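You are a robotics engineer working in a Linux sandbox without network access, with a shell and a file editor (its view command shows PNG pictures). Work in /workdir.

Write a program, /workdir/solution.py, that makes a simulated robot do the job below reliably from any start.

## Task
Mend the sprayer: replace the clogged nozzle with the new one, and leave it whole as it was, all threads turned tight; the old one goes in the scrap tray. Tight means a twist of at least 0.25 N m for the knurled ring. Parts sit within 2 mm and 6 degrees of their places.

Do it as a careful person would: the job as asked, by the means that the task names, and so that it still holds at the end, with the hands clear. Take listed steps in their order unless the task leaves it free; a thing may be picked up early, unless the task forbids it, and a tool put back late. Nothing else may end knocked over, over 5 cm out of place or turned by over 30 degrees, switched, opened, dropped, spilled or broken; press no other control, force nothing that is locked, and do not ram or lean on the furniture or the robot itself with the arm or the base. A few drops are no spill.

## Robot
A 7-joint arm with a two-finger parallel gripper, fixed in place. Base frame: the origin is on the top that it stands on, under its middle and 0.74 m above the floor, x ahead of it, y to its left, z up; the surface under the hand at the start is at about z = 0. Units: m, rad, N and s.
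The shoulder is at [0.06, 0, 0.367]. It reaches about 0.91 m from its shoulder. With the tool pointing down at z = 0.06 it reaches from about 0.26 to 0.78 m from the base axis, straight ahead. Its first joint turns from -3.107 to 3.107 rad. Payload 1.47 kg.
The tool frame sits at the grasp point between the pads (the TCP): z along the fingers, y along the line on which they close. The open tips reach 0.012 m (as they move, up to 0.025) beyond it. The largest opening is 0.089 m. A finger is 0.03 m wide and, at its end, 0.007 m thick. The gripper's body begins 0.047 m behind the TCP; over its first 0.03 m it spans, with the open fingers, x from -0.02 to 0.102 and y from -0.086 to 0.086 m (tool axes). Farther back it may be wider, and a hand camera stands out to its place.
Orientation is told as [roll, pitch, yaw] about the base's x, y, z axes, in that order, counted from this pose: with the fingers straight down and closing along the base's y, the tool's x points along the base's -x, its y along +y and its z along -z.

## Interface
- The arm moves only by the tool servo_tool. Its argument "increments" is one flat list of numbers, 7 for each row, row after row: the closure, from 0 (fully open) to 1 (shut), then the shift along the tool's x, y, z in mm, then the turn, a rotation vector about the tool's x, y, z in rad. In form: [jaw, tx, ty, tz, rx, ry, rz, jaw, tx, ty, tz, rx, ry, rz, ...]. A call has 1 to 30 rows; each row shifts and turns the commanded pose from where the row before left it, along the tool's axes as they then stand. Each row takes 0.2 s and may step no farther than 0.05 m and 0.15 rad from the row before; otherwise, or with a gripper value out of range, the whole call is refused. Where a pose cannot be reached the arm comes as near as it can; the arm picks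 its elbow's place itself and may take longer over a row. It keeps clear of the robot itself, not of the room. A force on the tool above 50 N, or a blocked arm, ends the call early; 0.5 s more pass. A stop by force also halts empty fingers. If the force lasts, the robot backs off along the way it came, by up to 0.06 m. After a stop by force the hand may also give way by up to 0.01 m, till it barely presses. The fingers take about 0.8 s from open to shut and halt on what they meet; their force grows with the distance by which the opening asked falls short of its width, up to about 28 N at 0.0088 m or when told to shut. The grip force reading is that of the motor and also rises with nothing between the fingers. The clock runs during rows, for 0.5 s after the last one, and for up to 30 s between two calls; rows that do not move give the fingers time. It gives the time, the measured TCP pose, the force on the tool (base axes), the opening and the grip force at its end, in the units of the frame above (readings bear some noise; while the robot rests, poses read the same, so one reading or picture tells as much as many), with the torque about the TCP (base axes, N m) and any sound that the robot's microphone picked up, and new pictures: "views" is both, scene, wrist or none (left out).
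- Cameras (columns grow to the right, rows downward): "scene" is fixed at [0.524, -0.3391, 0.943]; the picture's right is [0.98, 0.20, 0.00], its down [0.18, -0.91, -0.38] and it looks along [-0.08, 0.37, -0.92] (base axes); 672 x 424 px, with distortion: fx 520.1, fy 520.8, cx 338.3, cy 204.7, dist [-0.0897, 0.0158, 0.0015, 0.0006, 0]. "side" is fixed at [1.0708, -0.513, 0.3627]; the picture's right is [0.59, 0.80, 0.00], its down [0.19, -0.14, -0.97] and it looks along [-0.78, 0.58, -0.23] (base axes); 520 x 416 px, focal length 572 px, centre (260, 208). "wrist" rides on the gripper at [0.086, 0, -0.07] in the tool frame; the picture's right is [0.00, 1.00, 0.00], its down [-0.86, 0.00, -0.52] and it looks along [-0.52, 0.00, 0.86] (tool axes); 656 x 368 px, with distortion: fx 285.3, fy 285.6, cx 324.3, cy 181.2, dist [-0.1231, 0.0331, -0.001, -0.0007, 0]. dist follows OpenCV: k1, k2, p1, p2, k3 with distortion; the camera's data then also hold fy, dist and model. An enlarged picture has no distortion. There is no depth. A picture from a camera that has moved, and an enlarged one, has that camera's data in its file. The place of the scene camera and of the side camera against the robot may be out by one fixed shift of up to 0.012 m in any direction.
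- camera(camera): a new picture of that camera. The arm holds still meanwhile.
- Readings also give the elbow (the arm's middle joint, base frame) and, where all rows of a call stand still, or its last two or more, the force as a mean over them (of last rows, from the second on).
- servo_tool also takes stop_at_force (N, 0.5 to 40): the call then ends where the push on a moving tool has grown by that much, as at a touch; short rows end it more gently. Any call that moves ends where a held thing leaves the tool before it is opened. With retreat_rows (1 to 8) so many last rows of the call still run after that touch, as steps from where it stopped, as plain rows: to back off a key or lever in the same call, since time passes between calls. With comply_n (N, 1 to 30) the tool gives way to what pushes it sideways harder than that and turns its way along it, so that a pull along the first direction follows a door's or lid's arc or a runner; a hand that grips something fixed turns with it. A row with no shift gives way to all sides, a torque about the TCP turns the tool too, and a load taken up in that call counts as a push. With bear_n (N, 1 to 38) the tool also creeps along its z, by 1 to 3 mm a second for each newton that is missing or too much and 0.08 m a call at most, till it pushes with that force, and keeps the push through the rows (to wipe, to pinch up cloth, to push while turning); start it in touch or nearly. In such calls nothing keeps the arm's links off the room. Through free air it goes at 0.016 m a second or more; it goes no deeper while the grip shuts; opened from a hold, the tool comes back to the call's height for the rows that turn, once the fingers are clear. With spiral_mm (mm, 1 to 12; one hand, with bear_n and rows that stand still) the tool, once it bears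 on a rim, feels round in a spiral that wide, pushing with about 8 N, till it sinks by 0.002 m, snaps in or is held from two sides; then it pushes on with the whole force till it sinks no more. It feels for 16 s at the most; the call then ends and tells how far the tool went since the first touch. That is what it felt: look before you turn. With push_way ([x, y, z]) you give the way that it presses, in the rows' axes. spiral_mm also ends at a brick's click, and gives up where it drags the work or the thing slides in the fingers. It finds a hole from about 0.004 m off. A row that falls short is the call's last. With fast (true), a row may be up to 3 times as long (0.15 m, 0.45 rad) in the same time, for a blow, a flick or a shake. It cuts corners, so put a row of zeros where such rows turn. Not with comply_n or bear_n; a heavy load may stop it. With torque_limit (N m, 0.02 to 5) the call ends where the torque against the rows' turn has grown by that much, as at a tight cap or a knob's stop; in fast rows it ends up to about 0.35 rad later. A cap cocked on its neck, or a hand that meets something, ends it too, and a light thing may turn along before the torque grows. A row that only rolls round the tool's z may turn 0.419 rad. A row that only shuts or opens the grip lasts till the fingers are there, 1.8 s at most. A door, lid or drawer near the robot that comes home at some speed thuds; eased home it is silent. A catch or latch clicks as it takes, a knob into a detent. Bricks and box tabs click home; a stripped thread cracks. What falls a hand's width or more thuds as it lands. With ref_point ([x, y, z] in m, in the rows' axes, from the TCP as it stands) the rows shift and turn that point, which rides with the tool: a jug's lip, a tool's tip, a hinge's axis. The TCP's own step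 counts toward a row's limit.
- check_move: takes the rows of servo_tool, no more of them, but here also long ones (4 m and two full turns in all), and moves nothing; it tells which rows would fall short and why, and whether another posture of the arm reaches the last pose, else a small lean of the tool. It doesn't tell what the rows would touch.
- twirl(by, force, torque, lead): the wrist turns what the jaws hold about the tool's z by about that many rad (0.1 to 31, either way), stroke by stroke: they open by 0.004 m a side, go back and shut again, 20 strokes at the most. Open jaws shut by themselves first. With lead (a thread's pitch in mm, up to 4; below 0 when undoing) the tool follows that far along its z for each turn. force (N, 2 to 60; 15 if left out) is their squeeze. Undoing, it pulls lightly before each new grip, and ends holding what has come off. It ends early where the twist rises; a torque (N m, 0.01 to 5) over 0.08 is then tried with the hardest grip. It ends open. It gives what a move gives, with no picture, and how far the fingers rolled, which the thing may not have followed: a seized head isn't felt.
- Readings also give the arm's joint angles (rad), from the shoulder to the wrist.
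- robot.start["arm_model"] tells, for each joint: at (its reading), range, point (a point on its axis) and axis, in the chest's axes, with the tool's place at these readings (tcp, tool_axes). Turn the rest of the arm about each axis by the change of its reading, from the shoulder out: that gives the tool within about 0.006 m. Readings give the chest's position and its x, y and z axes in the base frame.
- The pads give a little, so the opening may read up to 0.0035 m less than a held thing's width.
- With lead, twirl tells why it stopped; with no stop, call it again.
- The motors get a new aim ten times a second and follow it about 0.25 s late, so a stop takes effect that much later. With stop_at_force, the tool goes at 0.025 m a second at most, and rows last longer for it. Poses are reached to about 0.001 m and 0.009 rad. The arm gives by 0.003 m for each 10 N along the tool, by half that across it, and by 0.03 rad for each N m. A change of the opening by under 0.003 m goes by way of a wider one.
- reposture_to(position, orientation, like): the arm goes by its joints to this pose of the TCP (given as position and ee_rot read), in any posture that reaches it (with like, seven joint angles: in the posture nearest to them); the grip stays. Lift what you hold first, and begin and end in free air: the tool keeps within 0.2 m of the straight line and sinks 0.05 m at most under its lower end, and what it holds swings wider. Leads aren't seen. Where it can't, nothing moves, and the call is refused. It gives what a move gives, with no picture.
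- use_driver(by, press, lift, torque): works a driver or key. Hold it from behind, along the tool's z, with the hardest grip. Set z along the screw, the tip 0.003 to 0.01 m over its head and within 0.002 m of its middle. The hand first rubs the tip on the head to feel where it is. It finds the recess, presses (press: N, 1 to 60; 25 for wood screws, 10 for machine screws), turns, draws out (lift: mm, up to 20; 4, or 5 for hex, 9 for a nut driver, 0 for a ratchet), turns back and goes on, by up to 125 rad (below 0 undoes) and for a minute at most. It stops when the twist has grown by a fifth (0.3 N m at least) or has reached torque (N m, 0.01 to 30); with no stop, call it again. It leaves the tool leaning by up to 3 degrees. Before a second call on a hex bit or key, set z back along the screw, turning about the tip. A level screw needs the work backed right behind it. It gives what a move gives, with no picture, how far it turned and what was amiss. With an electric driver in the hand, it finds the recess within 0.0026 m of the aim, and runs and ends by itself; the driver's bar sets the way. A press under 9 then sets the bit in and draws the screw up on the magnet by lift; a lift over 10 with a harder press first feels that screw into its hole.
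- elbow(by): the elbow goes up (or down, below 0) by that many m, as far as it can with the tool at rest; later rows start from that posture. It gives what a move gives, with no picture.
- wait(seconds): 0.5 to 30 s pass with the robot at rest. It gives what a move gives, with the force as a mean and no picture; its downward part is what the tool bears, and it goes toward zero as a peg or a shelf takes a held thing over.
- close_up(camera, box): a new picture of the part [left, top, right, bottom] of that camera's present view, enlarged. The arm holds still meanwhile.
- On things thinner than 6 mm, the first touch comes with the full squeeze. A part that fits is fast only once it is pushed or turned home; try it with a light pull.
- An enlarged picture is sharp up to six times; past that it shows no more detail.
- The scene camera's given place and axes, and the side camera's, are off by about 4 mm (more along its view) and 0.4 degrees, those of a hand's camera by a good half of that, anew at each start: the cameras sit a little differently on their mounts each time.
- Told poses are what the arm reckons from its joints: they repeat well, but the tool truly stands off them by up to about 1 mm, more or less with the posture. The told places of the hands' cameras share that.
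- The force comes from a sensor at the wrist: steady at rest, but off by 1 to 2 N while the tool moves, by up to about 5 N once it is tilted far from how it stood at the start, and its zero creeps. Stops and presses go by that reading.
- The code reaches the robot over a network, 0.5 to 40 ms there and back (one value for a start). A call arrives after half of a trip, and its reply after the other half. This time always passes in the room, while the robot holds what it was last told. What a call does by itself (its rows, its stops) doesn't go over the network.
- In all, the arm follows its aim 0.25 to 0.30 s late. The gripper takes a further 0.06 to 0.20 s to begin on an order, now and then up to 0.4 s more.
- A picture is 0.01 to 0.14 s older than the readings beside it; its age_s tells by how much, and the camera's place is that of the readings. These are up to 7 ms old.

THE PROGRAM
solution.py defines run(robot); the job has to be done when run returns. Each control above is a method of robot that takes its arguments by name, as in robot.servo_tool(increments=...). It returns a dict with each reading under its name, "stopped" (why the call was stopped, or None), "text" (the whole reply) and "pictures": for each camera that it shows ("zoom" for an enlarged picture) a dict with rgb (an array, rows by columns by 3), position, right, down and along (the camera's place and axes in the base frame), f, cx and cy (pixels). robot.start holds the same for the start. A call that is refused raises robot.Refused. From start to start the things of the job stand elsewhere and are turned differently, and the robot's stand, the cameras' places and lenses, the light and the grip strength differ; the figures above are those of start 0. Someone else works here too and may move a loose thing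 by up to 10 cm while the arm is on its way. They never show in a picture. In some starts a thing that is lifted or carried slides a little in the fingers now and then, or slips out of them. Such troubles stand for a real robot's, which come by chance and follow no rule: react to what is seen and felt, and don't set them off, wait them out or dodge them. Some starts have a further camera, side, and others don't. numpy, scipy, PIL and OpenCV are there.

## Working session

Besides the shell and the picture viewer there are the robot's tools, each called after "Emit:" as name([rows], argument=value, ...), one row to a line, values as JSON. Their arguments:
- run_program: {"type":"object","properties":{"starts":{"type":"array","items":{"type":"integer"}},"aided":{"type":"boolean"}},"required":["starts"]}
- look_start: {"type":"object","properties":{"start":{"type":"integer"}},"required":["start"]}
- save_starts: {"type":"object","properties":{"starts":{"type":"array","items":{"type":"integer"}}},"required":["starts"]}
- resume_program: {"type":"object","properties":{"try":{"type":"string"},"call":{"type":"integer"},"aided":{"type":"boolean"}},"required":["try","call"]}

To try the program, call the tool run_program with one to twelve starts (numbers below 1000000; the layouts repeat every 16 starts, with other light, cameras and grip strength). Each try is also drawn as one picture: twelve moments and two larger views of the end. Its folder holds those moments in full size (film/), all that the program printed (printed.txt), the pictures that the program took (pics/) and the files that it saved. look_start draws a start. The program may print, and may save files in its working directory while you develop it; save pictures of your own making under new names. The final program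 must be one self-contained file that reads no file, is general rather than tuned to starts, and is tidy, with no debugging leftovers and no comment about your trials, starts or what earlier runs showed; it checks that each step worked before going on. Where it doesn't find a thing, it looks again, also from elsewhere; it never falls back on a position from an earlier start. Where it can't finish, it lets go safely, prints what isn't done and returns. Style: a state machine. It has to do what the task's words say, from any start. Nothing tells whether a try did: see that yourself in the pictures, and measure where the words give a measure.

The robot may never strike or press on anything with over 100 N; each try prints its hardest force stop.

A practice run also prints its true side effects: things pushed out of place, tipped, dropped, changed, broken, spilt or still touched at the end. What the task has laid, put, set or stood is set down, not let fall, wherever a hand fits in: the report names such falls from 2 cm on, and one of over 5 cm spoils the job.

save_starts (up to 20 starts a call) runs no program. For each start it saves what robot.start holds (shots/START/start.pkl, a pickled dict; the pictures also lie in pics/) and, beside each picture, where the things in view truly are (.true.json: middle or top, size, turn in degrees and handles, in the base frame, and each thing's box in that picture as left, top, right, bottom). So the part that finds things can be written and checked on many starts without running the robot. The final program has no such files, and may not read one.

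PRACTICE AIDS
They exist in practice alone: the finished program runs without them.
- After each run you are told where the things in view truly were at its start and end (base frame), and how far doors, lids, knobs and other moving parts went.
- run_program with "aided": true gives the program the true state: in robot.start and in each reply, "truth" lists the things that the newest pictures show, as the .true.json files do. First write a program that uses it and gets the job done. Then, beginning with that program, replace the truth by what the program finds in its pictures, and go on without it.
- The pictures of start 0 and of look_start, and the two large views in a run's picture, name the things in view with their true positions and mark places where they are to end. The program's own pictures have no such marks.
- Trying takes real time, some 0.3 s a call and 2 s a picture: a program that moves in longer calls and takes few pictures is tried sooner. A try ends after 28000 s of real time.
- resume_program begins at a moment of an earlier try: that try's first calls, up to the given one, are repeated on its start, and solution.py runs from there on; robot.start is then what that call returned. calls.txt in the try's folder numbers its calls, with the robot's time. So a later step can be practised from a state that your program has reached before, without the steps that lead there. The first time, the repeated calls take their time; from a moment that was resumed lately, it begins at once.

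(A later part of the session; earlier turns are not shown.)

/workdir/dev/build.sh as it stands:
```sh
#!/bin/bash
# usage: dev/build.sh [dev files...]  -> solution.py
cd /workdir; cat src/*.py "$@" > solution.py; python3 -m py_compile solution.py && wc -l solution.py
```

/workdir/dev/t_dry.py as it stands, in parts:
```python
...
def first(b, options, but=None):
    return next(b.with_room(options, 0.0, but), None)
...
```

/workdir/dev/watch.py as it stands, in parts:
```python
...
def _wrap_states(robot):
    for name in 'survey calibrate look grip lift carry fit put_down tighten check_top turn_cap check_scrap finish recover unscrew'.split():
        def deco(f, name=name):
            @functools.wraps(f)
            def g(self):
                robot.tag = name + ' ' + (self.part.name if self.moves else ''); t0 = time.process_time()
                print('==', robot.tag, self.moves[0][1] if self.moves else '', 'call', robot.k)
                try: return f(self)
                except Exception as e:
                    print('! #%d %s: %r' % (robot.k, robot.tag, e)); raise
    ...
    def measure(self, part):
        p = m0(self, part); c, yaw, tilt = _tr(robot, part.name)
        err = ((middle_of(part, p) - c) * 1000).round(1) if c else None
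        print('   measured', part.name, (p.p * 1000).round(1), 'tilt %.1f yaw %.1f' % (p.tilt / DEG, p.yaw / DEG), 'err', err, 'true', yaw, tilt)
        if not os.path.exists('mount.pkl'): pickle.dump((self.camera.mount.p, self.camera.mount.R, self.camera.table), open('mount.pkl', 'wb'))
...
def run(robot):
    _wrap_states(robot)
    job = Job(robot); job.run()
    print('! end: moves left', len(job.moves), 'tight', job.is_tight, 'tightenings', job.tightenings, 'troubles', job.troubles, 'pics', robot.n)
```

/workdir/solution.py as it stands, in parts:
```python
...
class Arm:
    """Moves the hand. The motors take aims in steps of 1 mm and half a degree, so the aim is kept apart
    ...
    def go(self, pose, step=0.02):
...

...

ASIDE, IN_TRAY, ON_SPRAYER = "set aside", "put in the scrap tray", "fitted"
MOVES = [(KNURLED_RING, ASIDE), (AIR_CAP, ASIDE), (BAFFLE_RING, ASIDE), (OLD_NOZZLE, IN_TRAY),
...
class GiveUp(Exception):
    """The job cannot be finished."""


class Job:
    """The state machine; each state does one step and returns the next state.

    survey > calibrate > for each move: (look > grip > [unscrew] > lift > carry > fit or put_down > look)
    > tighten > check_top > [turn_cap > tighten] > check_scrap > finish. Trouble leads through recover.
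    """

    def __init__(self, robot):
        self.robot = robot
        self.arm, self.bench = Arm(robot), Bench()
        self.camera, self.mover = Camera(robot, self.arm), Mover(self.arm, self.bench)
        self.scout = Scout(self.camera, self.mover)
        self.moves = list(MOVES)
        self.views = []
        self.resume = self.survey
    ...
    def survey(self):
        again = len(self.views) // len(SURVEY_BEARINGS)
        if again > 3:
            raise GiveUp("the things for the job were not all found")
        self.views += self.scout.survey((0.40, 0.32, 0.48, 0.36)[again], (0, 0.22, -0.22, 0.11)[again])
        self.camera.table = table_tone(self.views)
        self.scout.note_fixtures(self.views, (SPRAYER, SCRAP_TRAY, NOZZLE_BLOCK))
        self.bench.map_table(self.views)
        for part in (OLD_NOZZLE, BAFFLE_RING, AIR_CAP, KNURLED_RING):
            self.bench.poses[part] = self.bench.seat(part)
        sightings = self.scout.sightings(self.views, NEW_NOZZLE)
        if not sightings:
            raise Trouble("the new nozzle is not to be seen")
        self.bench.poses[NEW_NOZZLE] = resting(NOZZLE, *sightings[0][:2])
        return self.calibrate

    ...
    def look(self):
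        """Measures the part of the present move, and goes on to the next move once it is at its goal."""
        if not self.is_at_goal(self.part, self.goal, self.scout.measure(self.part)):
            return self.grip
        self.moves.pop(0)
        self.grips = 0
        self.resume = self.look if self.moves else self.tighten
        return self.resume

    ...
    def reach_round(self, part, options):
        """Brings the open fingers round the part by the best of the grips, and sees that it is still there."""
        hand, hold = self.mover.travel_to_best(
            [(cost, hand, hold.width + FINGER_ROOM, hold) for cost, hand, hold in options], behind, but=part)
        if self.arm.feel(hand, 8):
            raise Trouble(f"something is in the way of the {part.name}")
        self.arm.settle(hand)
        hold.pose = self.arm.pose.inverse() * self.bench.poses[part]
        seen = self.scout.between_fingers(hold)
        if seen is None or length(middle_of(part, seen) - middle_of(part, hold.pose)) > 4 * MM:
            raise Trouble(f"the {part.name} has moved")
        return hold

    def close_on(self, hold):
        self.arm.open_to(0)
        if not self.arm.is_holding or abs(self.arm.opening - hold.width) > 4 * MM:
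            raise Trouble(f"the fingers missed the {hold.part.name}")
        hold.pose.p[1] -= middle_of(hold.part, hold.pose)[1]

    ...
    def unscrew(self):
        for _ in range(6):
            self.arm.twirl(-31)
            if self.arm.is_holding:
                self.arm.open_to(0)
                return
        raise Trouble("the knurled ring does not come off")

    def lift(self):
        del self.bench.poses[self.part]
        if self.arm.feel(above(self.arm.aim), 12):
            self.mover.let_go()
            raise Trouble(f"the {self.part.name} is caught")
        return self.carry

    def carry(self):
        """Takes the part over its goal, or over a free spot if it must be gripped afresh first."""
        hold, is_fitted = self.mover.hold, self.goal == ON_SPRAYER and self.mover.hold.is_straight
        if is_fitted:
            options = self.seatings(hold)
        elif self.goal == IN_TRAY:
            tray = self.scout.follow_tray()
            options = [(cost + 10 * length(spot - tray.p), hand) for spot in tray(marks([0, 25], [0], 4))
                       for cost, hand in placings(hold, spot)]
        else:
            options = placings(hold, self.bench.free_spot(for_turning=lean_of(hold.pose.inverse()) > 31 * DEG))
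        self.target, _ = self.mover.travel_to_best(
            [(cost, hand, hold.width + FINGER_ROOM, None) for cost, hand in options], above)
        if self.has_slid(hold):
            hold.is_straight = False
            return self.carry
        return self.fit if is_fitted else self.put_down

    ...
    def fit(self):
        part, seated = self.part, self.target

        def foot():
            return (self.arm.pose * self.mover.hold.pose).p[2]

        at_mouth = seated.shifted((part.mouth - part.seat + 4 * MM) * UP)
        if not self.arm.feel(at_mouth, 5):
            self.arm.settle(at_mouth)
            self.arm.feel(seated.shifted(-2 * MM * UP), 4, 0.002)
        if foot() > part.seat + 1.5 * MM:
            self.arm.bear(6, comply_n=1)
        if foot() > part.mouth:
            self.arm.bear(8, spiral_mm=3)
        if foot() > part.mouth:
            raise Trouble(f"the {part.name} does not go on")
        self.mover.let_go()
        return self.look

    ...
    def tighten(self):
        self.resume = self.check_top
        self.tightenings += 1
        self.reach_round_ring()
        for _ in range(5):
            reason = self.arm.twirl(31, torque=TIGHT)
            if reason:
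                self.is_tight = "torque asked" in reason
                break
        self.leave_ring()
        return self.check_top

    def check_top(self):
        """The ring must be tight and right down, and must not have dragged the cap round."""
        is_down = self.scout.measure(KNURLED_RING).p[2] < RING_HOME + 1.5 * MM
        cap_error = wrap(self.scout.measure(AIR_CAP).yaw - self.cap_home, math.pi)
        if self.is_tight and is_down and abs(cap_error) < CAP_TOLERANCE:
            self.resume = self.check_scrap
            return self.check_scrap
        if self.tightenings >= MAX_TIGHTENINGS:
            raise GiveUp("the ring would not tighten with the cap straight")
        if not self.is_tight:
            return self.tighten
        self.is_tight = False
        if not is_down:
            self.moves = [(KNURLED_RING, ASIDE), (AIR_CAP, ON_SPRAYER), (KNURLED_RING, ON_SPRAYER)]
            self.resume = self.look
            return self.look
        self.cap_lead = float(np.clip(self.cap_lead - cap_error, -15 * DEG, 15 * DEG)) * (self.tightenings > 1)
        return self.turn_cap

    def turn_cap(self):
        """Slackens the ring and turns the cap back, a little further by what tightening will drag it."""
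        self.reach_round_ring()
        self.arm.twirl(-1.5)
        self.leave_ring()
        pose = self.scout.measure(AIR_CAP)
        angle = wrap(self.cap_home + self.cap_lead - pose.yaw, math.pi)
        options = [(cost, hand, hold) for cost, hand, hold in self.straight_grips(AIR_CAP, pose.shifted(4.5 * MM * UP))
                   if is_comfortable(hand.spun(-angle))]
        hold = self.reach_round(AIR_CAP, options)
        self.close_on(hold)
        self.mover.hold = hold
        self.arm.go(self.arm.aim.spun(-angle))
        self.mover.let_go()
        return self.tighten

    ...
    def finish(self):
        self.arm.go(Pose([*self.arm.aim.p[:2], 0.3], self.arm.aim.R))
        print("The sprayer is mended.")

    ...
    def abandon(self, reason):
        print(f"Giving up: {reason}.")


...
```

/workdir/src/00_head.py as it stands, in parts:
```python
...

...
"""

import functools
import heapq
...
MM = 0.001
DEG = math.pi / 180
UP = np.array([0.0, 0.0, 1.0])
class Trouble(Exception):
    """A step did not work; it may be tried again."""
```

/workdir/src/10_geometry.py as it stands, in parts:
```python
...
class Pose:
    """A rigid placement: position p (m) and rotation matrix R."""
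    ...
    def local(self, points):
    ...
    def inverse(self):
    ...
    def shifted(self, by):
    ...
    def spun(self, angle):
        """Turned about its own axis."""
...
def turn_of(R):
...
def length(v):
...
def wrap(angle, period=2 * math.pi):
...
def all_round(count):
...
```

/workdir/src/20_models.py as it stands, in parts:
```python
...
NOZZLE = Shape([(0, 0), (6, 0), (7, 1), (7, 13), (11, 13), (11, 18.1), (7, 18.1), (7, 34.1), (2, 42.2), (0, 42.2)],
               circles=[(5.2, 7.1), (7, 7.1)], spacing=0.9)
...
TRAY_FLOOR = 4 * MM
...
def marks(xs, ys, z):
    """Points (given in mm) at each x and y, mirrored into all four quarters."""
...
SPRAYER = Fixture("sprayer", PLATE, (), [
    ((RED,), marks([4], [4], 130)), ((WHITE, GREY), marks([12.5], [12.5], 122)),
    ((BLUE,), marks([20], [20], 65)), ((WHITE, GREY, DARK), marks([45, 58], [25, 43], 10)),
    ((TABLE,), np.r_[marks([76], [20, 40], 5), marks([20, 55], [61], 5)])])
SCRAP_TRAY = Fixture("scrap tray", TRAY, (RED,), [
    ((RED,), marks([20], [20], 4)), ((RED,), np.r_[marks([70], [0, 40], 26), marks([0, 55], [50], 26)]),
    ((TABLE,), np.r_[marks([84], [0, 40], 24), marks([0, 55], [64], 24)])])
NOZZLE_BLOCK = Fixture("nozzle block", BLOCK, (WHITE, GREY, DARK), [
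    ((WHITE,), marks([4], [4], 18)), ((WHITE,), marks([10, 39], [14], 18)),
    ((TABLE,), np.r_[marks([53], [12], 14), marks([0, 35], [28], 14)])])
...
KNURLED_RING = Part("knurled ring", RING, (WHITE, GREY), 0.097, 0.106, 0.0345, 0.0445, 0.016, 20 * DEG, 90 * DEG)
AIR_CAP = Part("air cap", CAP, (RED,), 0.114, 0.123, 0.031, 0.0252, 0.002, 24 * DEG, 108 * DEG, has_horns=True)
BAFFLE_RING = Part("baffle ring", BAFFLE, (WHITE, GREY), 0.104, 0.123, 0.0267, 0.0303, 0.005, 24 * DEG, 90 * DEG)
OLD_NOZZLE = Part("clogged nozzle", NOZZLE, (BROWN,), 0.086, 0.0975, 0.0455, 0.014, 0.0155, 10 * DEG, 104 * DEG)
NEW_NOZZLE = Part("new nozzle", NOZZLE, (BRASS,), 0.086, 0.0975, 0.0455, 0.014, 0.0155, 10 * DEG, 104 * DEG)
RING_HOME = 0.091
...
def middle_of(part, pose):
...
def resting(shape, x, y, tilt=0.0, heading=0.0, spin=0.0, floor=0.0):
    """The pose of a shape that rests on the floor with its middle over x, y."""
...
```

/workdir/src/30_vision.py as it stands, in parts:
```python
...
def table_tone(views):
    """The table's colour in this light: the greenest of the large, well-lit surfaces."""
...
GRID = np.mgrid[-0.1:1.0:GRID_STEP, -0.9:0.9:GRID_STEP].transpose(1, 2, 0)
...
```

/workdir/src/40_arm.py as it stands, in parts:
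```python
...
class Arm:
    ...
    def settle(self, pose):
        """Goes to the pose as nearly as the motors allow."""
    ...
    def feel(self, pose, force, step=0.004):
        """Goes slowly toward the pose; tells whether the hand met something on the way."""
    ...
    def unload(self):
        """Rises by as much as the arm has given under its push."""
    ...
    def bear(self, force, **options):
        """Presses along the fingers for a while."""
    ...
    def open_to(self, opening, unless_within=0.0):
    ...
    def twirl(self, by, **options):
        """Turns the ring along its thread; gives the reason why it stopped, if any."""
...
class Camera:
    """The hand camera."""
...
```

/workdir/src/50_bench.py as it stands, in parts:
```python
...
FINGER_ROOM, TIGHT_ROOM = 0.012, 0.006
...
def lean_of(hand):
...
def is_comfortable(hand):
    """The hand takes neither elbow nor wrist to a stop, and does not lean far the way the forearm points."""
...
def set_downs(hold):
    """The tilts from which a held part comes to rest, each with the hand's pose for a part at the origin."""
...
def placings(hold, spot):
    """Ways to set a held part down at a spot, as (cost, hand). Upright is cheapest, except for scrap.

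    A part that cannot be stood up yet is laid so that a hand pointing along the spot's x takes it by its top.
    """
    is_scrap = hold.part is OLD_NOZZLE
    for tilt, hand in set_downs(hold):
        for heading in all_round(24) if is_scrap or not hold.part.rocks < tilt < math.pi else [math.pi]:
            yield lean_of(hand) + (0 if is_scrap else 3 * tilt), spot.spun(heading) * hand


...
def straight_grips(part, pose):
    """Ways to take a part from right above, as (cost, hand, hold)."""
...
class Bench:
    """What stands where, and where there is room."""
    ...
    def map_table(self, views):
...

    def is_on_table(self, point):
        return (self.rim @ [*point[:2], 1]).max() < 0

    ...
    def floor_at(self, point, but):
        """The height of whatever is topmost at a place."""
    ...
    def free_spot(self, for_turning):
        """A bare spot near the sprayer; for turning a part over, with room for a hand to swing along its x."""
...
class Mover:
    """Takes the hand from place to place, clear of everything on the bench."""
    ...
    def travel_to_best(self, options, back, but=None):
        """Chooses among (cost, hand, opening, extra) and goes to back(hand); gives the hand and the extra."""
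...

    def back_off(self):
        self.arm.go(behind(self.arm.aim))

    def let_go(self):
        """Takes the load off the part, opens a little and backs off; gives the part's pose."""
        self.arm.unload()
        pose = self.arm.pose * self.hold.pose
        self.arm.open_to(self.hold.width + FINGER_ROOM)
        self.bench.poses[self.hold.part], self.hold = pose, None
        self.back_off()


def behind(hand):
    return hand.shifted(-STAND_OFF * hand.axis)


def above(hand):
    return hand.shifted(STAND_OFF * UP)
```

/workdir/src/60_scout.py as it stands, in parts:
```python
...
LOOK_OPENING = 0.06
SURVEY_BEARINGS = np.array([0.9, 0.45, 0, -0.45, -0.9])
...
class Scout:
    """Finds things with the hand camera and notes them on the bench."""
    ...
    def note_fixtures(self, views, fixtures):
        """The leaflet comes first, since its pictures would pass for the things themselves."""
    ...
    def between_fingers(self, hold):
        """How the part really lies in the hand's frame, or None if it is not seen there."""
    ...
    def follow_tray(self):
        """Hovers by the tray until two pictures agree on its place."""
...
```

```bash
cd /workdir; python3 - <<'EOF'
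p='src/50_bench.py'; s=open(p).read()
s=s.replace('''    is_scrap = hold.part is OLD_NOZZLE
    for tilt, hand in set_downs(hold):
        for heading in all_round(24) if is_scrap or not hold.part.rocks < tilt < math.pi else [math.pi]:
            yield lean_of(hand) + (0 if is_scrap else 3 * tilt), spot.spun(heading) * hand
''','''    for (tilt, hand), heading in itertools.product(set_downs(hold), all_round(24)):
        work_left = 3 * tilt + (abs(heading - math.pi) if hold.part.rocks < tilt < math.pi else 0)
        yield lean_of(hand) + (0 if hold.part is OLD_NOZZLE else work_left), spot.spun(heading) * hand
''')
s=s.replace('''    def is_on_table(self, point):''','''    def mark_taken(self, point):
        self.room = np.minimum(self.room, np.linalg.norm(GRID - point[:2], axis=2) - 0.04)

    def is_on_table(self, point):''')
open(p,'w').write(s)
p='src/00_head.py'; s=open(p).read()
s=s.replace("import functools","import contextlib\nimport functools")
open(p,'w').write(s)
EOF
cat > src/70_job.py <<'EOF'


# ---------------------------------------------------------------- the job

ASIDE, IN_TRAY, ON_SPRAYER = "set aside", "put in the scrap tray", "fitted"
MOVES = [(KNURLED_RING, ASIDE), (AIR_CAP, ASIDE), (BAFFLE_RING, ASIDE), (OLD_NOZZLE, IN_TRAY),
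         (NEW_NOZZLE, ON_SPRAYER), (BAFFLE_RING, ON_SPRAYER), (AIR_CAP, ON_SPRAYER), (KNURLED_RING, ON_SPRAYER)]
TIGHT = 0.4
CAP_TOLERANCE = 3 * DEG
MAX_ATTEMPTS, MAX_TIGHTENINGS = 20, 8


class GiveUp(Exception):
    """The job cannot be finished."""


class Job:
    """The state machine; each state does one step and returns the next state.

    survey > calibrate > for each move: (look > grip > lift > carry > fit or put_down > look)
    > tighten > check_top > [turn_cap > tighten > check_top] > check_scrap > finish.
    Trouble leads to recover, and too much of it to abandon.
    """

    def __init__(self, robot):
        self.mishaps = (Trouble, robot.Refused)
        self.arm, self.bench = Arm(robot), Bench()
        self.camera, self.mover = Camera(robot, self.arm), Mover(self.arm, self.bench)
        self.scout = Scout(self.camera, self.mover)
        self.moves = list(MOVES)
        self.views = []
        self.resume = self.survey
        self.target = self.cap_home = None
        self.cap_lead = 0.0
        self.is_tight = False
        self.attempts = self.tightenings = 0

    @property
    def part(self):
        return self.moves[0][0]

    @property
    def goal(self):
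        return self.moves[0][1]

    def run(self):
        state = self.survey
        while state:
            try:
                state = state()
            except self.mishaps as trouble:
                print(f"Trouble: {trouble}.")
                state = self.recover
            except GiveUp as reason:
                print(f"Giving up: {reason}.")
                state = self.abandon

    def count_attempt(self):
        self.attempts += 1
        if self.attempts > MAX_ATTEMPTS:
            raise GiveUp("this step keeps failing")

    def survey(self):
        again = len(self.views) // len(SURVEY_BEARINGS)
        if again > 3:
            raise GiveUp("the things for the job were not all found")
        self.views += self.scout.survey((0.40, 0.33, 0.48, 0.36)[again], (0, 0.22, -0.22, 0.11)[again])
        self.camera.table = table_tone(self.views)
        self.scout.note_fixtures(self.views, (SPRAYER, SCRAP_TRAY, NOZZLE_BLOCK))
        self.bench.map_table(self.views)
        for part in (OLD_NOZZLE, BAFFLE_RING, AIR_CAP, KNURLED_RING):
            self.bench.poses[part] = self.bench.seat(part)
        sightings = self.scout.sightings(self.views, NEW_NOZZLE)
        if not sightings:
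            raise Trouble("the new nozzle is not to be seen")
        self.bench.poses[NEW_NOZZLE] = resting(NOZZLE, *sightings[0][:2])
        return self.calibrate

    def calibrate(self):
        self.scout.calibrate()
        self.scout.note_fixtures(self.views, (SCRAP_TRAY, NOZZLE_BLOCK))
        for part in (OLD_NOZZLE, BAFFLE_RING):
            self.bench.poses[part] = self.bench.seat(part)
        self.cap_home = self.bench.poses[AIR_CAP].yaw
        return self.go_on()

    def go_on(self):
        self.attempts = 0
        self.resume = self.look if self.moves else self.check_scrap if self.is_tight else self.tighten
        return self.resume

    def look(self):
        """Measures the part of the present move, and goes on to the next move once it is at its goal."""
        if not self.is_at_goal(self.part, self.goal, self.scout.measure(self.part)):
            return self.grip
        self.moves.pop(0)
        return self.go_on()

    def is_at_goal(self, part, goal, pose):
        if goal == ASIDE:
            return length((middle_of(part, pose) - self.bench.seat(part).p)[:2]) > 0.08
        if goal == IN_TRAY:
            inside = self.bench.poses[SCRAP_TRAY].local(middle_of(part, pose))
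            return (abs(inside) < [0.07, 0.05, 0.03]).all()
        if part.has_horns and abs(self.cap_error(pose)) > CAP_TOLERANCE:
            return False
        off = pose.p - self.bench.seat(part).p
        slack = 3 * MM if part is KNURLED_RING else 1.5 * MM
        return length(off[:2]) < 1.5 * MM and abs(off[2]) < slack and pose.tilt < 4 * DEG

    def cap_error(self, pose):
        return wrap(pose.yaw - self.cap_home, math.pi)

    def reach_round(self, part, options):
        """Brings the open fingers round the part by the best of the grips, and sees that it is still there."""
        options = [(cost + risk, hand, hold.width + room, hold) for cost, hand, hold in options
                   for room, risk in ((FINGER_ROOM, 0), (TIGHT_ROOM, 0.6))]
        hand, hold = self.mover.travel_to_best(options, behind, but=part)
        if self.arm.feel(hand, 6):
            raise Trouble(f"something is in the way of the {part.name}")
        self.arm.settle(hand)
        hold.pose = self.arm.pose.inverse() * self.bench.poses[part]
        seen = self.scout.between_fingers(hold)
        if seen is None or length(middle_of(part, seen) - middle_of(part, hold.pose)) > 4 * MM:
            raise Trouble(f"the {part.name} has moved")
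        return hold

    def close_on(self, hold):
        self.arm.open_to(0)
        if not self.arm.is_holding or (hold.is_straight and abs(self.arm.opening - hold.width) > 4 * MM):
            raise Trouble(f"the fingers missed the {hold.part.name}")
        hold.pose.p[1] -= middle_of(hold.part, hold.pose)[1]

    def grip(self):
        self.count_attempt()
        pose = self.bench.poses[self.part]
        off = pose.p - self.bench.seat(self.part).p
        is_on_thread = self.part is KNURLED_RING and length(off[:2]) < 3 * MM and abs(off[2] + 3 * MM) < 6 * MM
        hold = self.reach_round(self.part, (straight_grips if is_on_thread else grips)(self.part, pose))
        self.close_on(hold)
        if is_on_thread:
            self.unscrew()
        self.mover.take(hold)
        return self.lift

    def unscrew(self):
        for _ in range(4):
            self.arm.twirl(-31)
            if self.arm.is_holding:
                self.arm.open_to(0)
                return
        raise Trouble("the knurled ring does not come off")

    def lift(self):
        if self.arm.feel(above(self.arm.aim), 12):
            self.mover.let_go()
            raise Trouble(f"the {self.part.name} is caught")
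        return self.carry

    def carry(self):
        """Takes the part over its goal, or over a free spot if it must be gripped afresh first."""
        hold = self.mover.hold
        can_fit = self.goal == ON_SPRAYER and hold.is_straight
        if can_fit:
            options = self.seatings(hold)
        elif self.goal == IN_TRAY:
            tray = self.scout.follow_tray()
            options = [(cost + 10 * length(spot), hand) for spot in marks([0, 25], [0], TRAY_FLOOR / MM)
                       for cost, hand in placings(hold, tray * Pose(spot))]
        else:
            options = self.parkings(hold)
        self.take_over(options)
        self.check_hold(hold)
        return self.fit if can_fit else self.put_down

    def seatings(self, hold):
        seat = self.bench.seat(hold.part)
        angles = self.cap_home - seat.yaw + all_round(2) if hold.part.has_horns else all_round(24)
        return [(2 * k * hold.part.has_horns, seat.spun(angle) * hold.pose.inverse()) for k, angle in enumerate(angles)]

    def parkings(self, hold):
        return placings(hold, self.bench.free_spot(for_turning=lean_of(hold.pose.inverse()) > 31 * DEG))

    def take_over(self, options):
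        opening = self.mover.hold.width + FINGER_ROOM
        self.target, _ = self.mover.travel_to_best([(cost, hand, opening, None) for cost, hand in options], above)

    def check_hold(self, hold):
        seen = self.scout.between_fingers(hold)
        if seen is None:
            if hold.is_straight:
                raise Trouble(f"the {hold.part.name} is not seen in the fingers")
            return
        moved = length(middle_of(hold.part, seen) - middle_of(hold.part, hold.pose))
        turned = length(turn_of(hold.pose.R.T @ seen.R)[:3 if hold.part.has_horns else 2])
        if moved > 3 * MM or turned > 4 * DEG:
            hold.pose = seen
            raise Trouble(f"the {hold.part.name} has slid in the fingers")

    def fit(self):
        part, seated = self.part, self.target

        def foot():
            return (self.arm.pose * self.mover.hold.pose).p[2]

        at_mouth = seated.shifted((part.mouth - part.seat + 4 * MM) * UP)
        if not self.arm.feel(at_mouth, 5):
            self.arm.settle(at_mouth)
            self.arm.feel(seated.shifted(-2 * MM * UP), 4, 0.002)
        if foot() > part.seat + 1.5 * MM:
            self.arm.bear(6, comply_n=1)
        if foot() > part.mouth:
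            self.arm.bear(8, spiral_mm=3)
        if foot() > part.mouth:
            raise Trouble(f"the {part.name} does not go on")
        self.mover.let_go()
        return self.look

    def put_down(self):
        if self.arm.feel(self.target.shifted(0.012 * UP), 5):
            self.bench.mark_taken(self.target.p)
            raise Trouble("something is in the way")
        self.arm.feel(self.target.shifted(-0.008 * UP), 2.5, 0.0012)
        self.mover.let_go()
        return self.look

    def reach_round_ring(self):
        on_axis = self.bench.poses[SPRAYER].shifted(self.bench.poses[KNURLED_RING].p[2] * UP)
        self.reach_round(KNURLED_RING, straight_grips(KNURLED_RING, on_axis))

    def leave_ring(self):
        self.bench.poses[KNURLED_RING].p[2] = self.arm.pose.p[2] - KNURLED_RING.grip
        self.arm.open_to(LOOK_OPENING)
        self.mover.back_off()

    def tighten(self):
        self.resume = self.check_top
        self.tightenings += 1
        self.reach_round_ring()
        for _ in range(4):
            reason = self.arm.twirl(31, torque=TIGHT)
            if reason:
                self.is_tight = "torque asked" in reason
                break
        self.leave_ring()
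        return self.check_top

    def check_top(self):
        """The ring must be tight and right down, and must not have dragged the cap round."""
        is_down = abs(self.scout.measure(KNURLED_RING).p[2] - RING_HOME) < 1.5 * MM
        cap_error = self.cap_error(self.scout.measure(AIR_CAP))
        if self.is_tight and is_down and abs(cap_error) < CAP_TOLERANCE:
            return self.go_on()
        was_tight, self.is_tight = self.is_tight, False
        if self.tightenings >= MAX_TIGHTENINGS:
            raise GiveUp("the ring would not tighten with the cap straight")
        if not was_tight:
            return self.tighten
        if not is_down:
            self.moves = [(KNURLED_RING, ASIDE), (AIR_CAP, ON_SPRAYER), (KNURLED_RING, ON_SPRAYER)]
            return self.go_on()
        self.cap_lead = float(np.clip(self.cap_lead - cap_error, -15 * DEG, 15 * DEG)) * (self.tightenings > 1)
        return self.turn_cap

    def turn_cap(self):
        """Slackens the ring and turns the cap back, a little further by what tightening will drag it."""
        self.reach_round_ring()
        self.arm.twirl(-1.5)
        self.leave_ring()
        pose = self.scout.measure(AIR_CAP)
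        angle = self.cap_lead - self.cap_error(pose)
        options = [option for option in straight_grips(AIR_CAP, pose.shifted(4.5 * MM * UP))
                   if is_comfortable(option[1].spun(-angle))]
        hold = self.reach_round(AIR_CAP, options)
        self.close_on(hold)
        self.mover.take(hold)
        self.arm.go(self.arm.aim.spun(-angle))
        self.mover.let_go()
        return self.tighten

    def check_scrap(self):
        self.scout.follow_tray()
        if self.is_at_goal(OLD_NOZZLE, IN_TRAY, self.scout.measure(OLD_NOZZLE)):
            return self.finish
        self.moves = [(OLD_NOZZLE, IN_TRAY)]
        return self.go_on()

    def finish(self):
        self.mover.rise()
        print("The sprayer is mended.")

    def recover(self):
        """Draws the hand back. A part that it still holds is set down; any other is looked for afresh."""
        self.count_attempt()
        hold = self.mover.hold
        if hold and self.arm.is_holding and self.moves:
            hold.is_straight = False
            self.mover.rise(by=0.03)
            return self.carry
        if hold:
            under = self.arm.pose.p
            self.bench.poses[hold.part] = resting(hold.part.shape, *under[:2], floor=self.bench.floor_at(under, None))
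            self.mover.hold = None
        self.mover.clear_out()
        return self.resume

    def abandon(self):
        """Sets down what the hand holds, draws the hand back and tells what is left undone."""
        if self.mover.hold and self.arm.is_holding:
            with contextlib.suppress(*self.mishaps):
                self.take_over(self.parkings(self.mover.hold))
            with contextlib.suppress(*self.mishaps):
                self.arm.feel(Pose([*self.arm.aim.p[:2], 0.02], self.arm.aim.R), 2.5, 0.002)
        with contextlib.suppress(*self.mishaps):
            self.mover.clear_out()
            self.mover.rise()
        for part, goal in self.moves:
            print(f"Not done: the {part.name} is still to be {goal}.")
        if not self.is_tight:
            print("Not done: the knurled ring is still to be tightened, with the air cap straight.")


def run(robot):
    Job(robot).run()
EOF
python3 - <<'EOF'
p='/workdir/src/50_bench.py'; s=open(p).read()
a=s.index('    def back_off(self):'); b=s.index('def behind(')
s=s[:a]+'''    def back_off(self):
        self.arm.go(behind(self.arm.aim))

    def rise(self, by=0.15):
        self.arm.go(self.arm.aim.shifted(np.clip(0.3 - self.arm.aim.p[2], 0, by) * UP))

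    def take(self, hold):
        self.hold = hold
        del self.bench.poses[hold.part]

    def let_go(self):
        """Takes the load off the held part, notes where it stands, opens a little and backs off."""
        self.arm.unload()
        self.bench.poses[self.hold.part] = self.arm.pose * self.hold.pose
        self.arm.open_to(self.hold.width + FINGER_ROOM)
        self.hold = None
        self.back_off()

    def clear_out(self):
        """Opens the fingers if they are shut, and backs off unless the hand is high up already."""
        if self.arm.jaw == 1:
            self.arm.open_to(self.arm.opening + FINGER_ROOM)
        if self.arm.aim.p[2] < 0.2:
            self.back_off()


'''+s[b:]
open(p,'w').write(s)
p='/workdir/dev/watch.py'; s=open(p).read()
s=s.replace("'troubles', job.troubles, ","")
s=s.replace("recover unscrew'","recover unscrew abandon'")
open(p,'w').write(s)
EOF
dev/build.sh dev/rec.py dev/watch.py
```

```text
1649 solution.py
```

Emit:
run_program(starts=[1,5,11,3,9,13], aided=true)

```text
start 1: the program ran to its end; ended at 693 s after 341 calls; force stops 0; side effects: none; picture: runs/018_start1/film.png
truly, at the start (base frame, m): new nozzle middle [0.464, 0.233, 0.01], turned 175.0 degrees; air cap middle [0.325, 0.075, 0.127], turned 0.0 degrees; knurled ring middle [0.325, 0.075, 0.106], turned 0.0 degrees; scrap tray top [0.605, 0.035, 0.004], turned 0.0 degrees; leaflet middle [0.337, 0.383, 0.133], turned -12.0 degrees; nozzle block middle [0.492, 0.171, 0.009], turned 15.0 degrees
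truly, at the end (base frame, m): new nozzle middle [0.325, 0.075, 0.107], turned 5.0 degrees; air cap middle [0.325, 0.075, 0.127], turned 0.0 degrees; knurled ring middle [0.325, 0.075, 0.106], turned -108.0 degrees; clogged nozzle middle [0.605, 0.035, 0.025], turned 135.0 degrees; scrap tray top [0.605, 0.035, 0.004], turned 0.0 degrees; scrap tray middle [0.605, 0.035, 0.014], turned 0.0 degrees; nozzle block middle [0.492, 0.171, 0.009], turned 15.0 degrees
! end: moves left 0 tight True tightenings 1 pics 78

start 5: the program ran to its end; ended at 668 s after 319 calls; force stops 0; side effects: none; picture: runs/018_start5/film.png
truly, at the start (base frame, m): new nozzle middle [0.265, 0.001, 0.021], turned -55.0 degrees; air cap middle [0.325, 0.125, 0.127], turned 0.0 degrees; knurled ring middle [0.325, 0.125, 0.106], turned 0.0 degrees; clogged nozzle middle [0.325, 0.125, 0.107], turned 0.0 degrees; scrap tray top [0.605, 0.085, 0.004], turned 0.0 degrees; leaflet middle [0.394, 0.406, 0.133], turned -10.0 degrees; nozzle block middle [0.47, 0.18, 0.009], turned 0.0 degrees
truly, at the end (base frame, m): new nozzle middle [0.325, 0.125, 0.107], turned -26.0 degrees; air cap middle [0.325, 0.125, 0.127], turned 0.0 degrees; knurled ring middle [0.325, 0.125, 0.106], turned -106.0 degrees; clogged nozzle middle [0.604, 0.086, 0.025], turned -42.0 degrees; scrap tray top [0.605, 0.085, 0.004], turned 0.0 degrees; scrap tray middle [0.605, 0.085, 0.014], turned 0.0 degrees; nozzle block middle [0.47, 0.18, 0.009], turned 0.0 degrees; leaflet middle [0.394, 0.406, 0.133], turned -10.0 degrees
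! end: moves left 0 tight True tightenings 1 pics 74

start 11: the program ran to its end; ended at 692 s after 346 calls; force stops 0; side effects: none; picture: runs/018_start11/film.png
truly, at the start (base frame, m): new nozzle middle [0.224, -0.095, 0.021], turned 90.0 degrees; air cap middle [0.325, -0.025, 0.127], turned 0.0 degrees; knurled ring middle [0.325, -0.025, 0.106], turned 0.0 degrees; scrap tray top [0.605, -0.065, 0.004], turned 0.0 degrees; leaflet middle [0.367, 0.203, 0.133], turned -3.0 degrees; nozzle block middle [0.47, 0.03, 0.009], turned 0.0 degrees
truly, at the end (base frame, m): new nozzle middle [0.325, -0.025, 0.107], turned 120.0 degrees; air cap middle [0.325, -0.025, 0.127], turned 0.0 degrees; knurled ring middle [0.325, -0.025, 0.106], turned 111.0 degrees; clogged nozzle middle [0.603, -0.065, 0.025], turned -32.0 degrees; scrap tray top [0.605, -0.065, 0.004], turned 0.0 degrees; scrap tray middle [0.605, -0.065, 0.014], turned 0.0 degrees; nozzle block middle [0.47, 0.03, 0.009], turned 0.0 degrees; leaflet middle [0.367, 0.203, 0.133], turned -3.0 degrees
! #214 carry baffle ring: Trouble('the baffle ring has slid in the fingers')
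! end: moves left 0 tight True tightenings 1 pics 79

start 3: the program ran to its end; ended at 700 s after 304 calls; force stops 0; side effects: none; picture: runs/018_start3/film.png
truly, at the start (base frame, m): new nozzle middle [0.527, 0.25, 0.021], turned 156.0 degrees; air cap middle [0.375, 0.125, 0.127], turned 0.0 degrees; knurled ring middle [0.375, 0.125, 0.106], turned 0.0 degrees; clogged nozzle middle [0.375, 0.125, 0.107], turned 0.0 degrees; scrap tray top [0.655, 0.085, 0.004], turned 0.0 degrees; nozzle block middle [0.52, 0.18, 0.009], turned 0.0 degrees; scrap tray middle [0.655, 0.085, 0.014], turned 0.0 degrees
truly, at the end (base frame, m): new nozzle middle [0.375, 0.125, 0.107], turned 156.0 degrees; air cap middle [0.375, 0.124, 0.127], turned 0.0 degrees; knurled ring middle [0.375, 0.125, 0.106], turned -36.0 degrees; clogged nozzle middle [0.656, 0.085, 0.025], turned 8.0 degrees; scrap tray top [0.655, 0.085, 0.004], turned 0.0 degrees; scrap tray middle [0.655, 0.085, 0.014], turned 0.0 degrees; nozzle block middle [0.52, 0.18, 0.009], turned 0.0 degrees
! #48 carry knurled ring: Trouble('the knurled ring has slid in the fingers')
! end: moves left 0 tight True tightenings 1 pics 71

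start 9: the program ran to its end; ended at 607 s after 296 calls; force stops 0; side effects: none; picture: runs/018_start9/film.png
truly, at the start (base frame, m): new nozzle middle [0.457, -0.011, 0.021], turned -164.0 degrees; air cap middle [0.375, 0.025, 0.127], turned 0.0 degrees; knurled ring middle [0.375, 0.025, 0.106], turned 0.0 degrees; clogged nozzle middle [0.375, 0.025, 0.107], turned 0.0 degrees; scrap tray top [0.655, -0.015, 0.004], turned 0.0 degrees; nozzle block middle [0.52, 0.08, 0.009], turned 0.0 degrees; scrap tray middle [0.655, -0.015, 0.014], turned 0.0 degrees
truly, at the end (base frame, m): new nozzle middle [0.375, 0.025, 0.107], turned -164.0 degrees; air cap middle [0.375, 0.025, 0.127], turned 0.0 degrees; knurled ring middle [0.375, 0.025, 0.106], turned 66.0 degrees; clogged nozzle middle [0.656, -0.015, 0.025], turned 109.0 degrees; scrap tray top [0.655, -0.015, 0.004], turned 0.0 degrees; scrap tray middle [0.655, -0.015, 0.014], turned 0.0 degrees; nozzle block middle [0.52, 0.08, 0.009], turned 0.0 degrees
! end: moves left 0 tight True tightenings 1 pics 70

start 13: the program ran to its end; ended at 645 s after 321 calls; force stops 0; side effects: none; picture: runs/018_start13/film.png
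truly, at the start (base frame, m): new nozzle middle [0.353, 0.094, 0.021], turned -109.0 degrees; air cap middle [0.375, -0.025, 0.127], turned 0.0 degrees; knurled ring middle [0.375, -0.025, 0.106], turned 0.0 degrees; clogged nozzle middle [0.375, -0.025, 0.107], turned 0.0 degrees; scrap tray top [0.655, -0.065, 0.004], turned 0.0 degrees; nozzle block middle [0.52, 0.03, 0.009], turned 0.0 degrees; scrap tray middle [0.655, -0.065, 0.014], turned 0.0 degrees
truly, at the end (base frame, m): new nozzle middle [0.375, -0.025, 0.107], turned -124.0 degrees; air cap middle [0.375, -0.025, 0.127], turned 0.0 degrees; knurled ring middle [0.375, -0.025, 0.106], turned 93.0 degrees; clogged nozzle middle [0.656, -0.065, 0.025], turned 135.0 degrees; scrap tray top [0.655, -0.065, 0.004], turned 0.0 degrees; scrap tray middle [0.655, -0.065, 0.014], turned 0.0 degrees; nozzle block middle [0.52, 0.03, 0.009], turned 0.0 degrees; leaflet middle [0.427, 0.253, 0.133], turned -6.0 degrees
! #47 carry knurled ring: Trouble('the knurled ring has slid in the fingers')
! #247 not seen between fingers
! #247 grip knurled ring: Trouble('the knurled ring has moved')
! end: moves left 0 tight True tightenings 1 pics 76
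```

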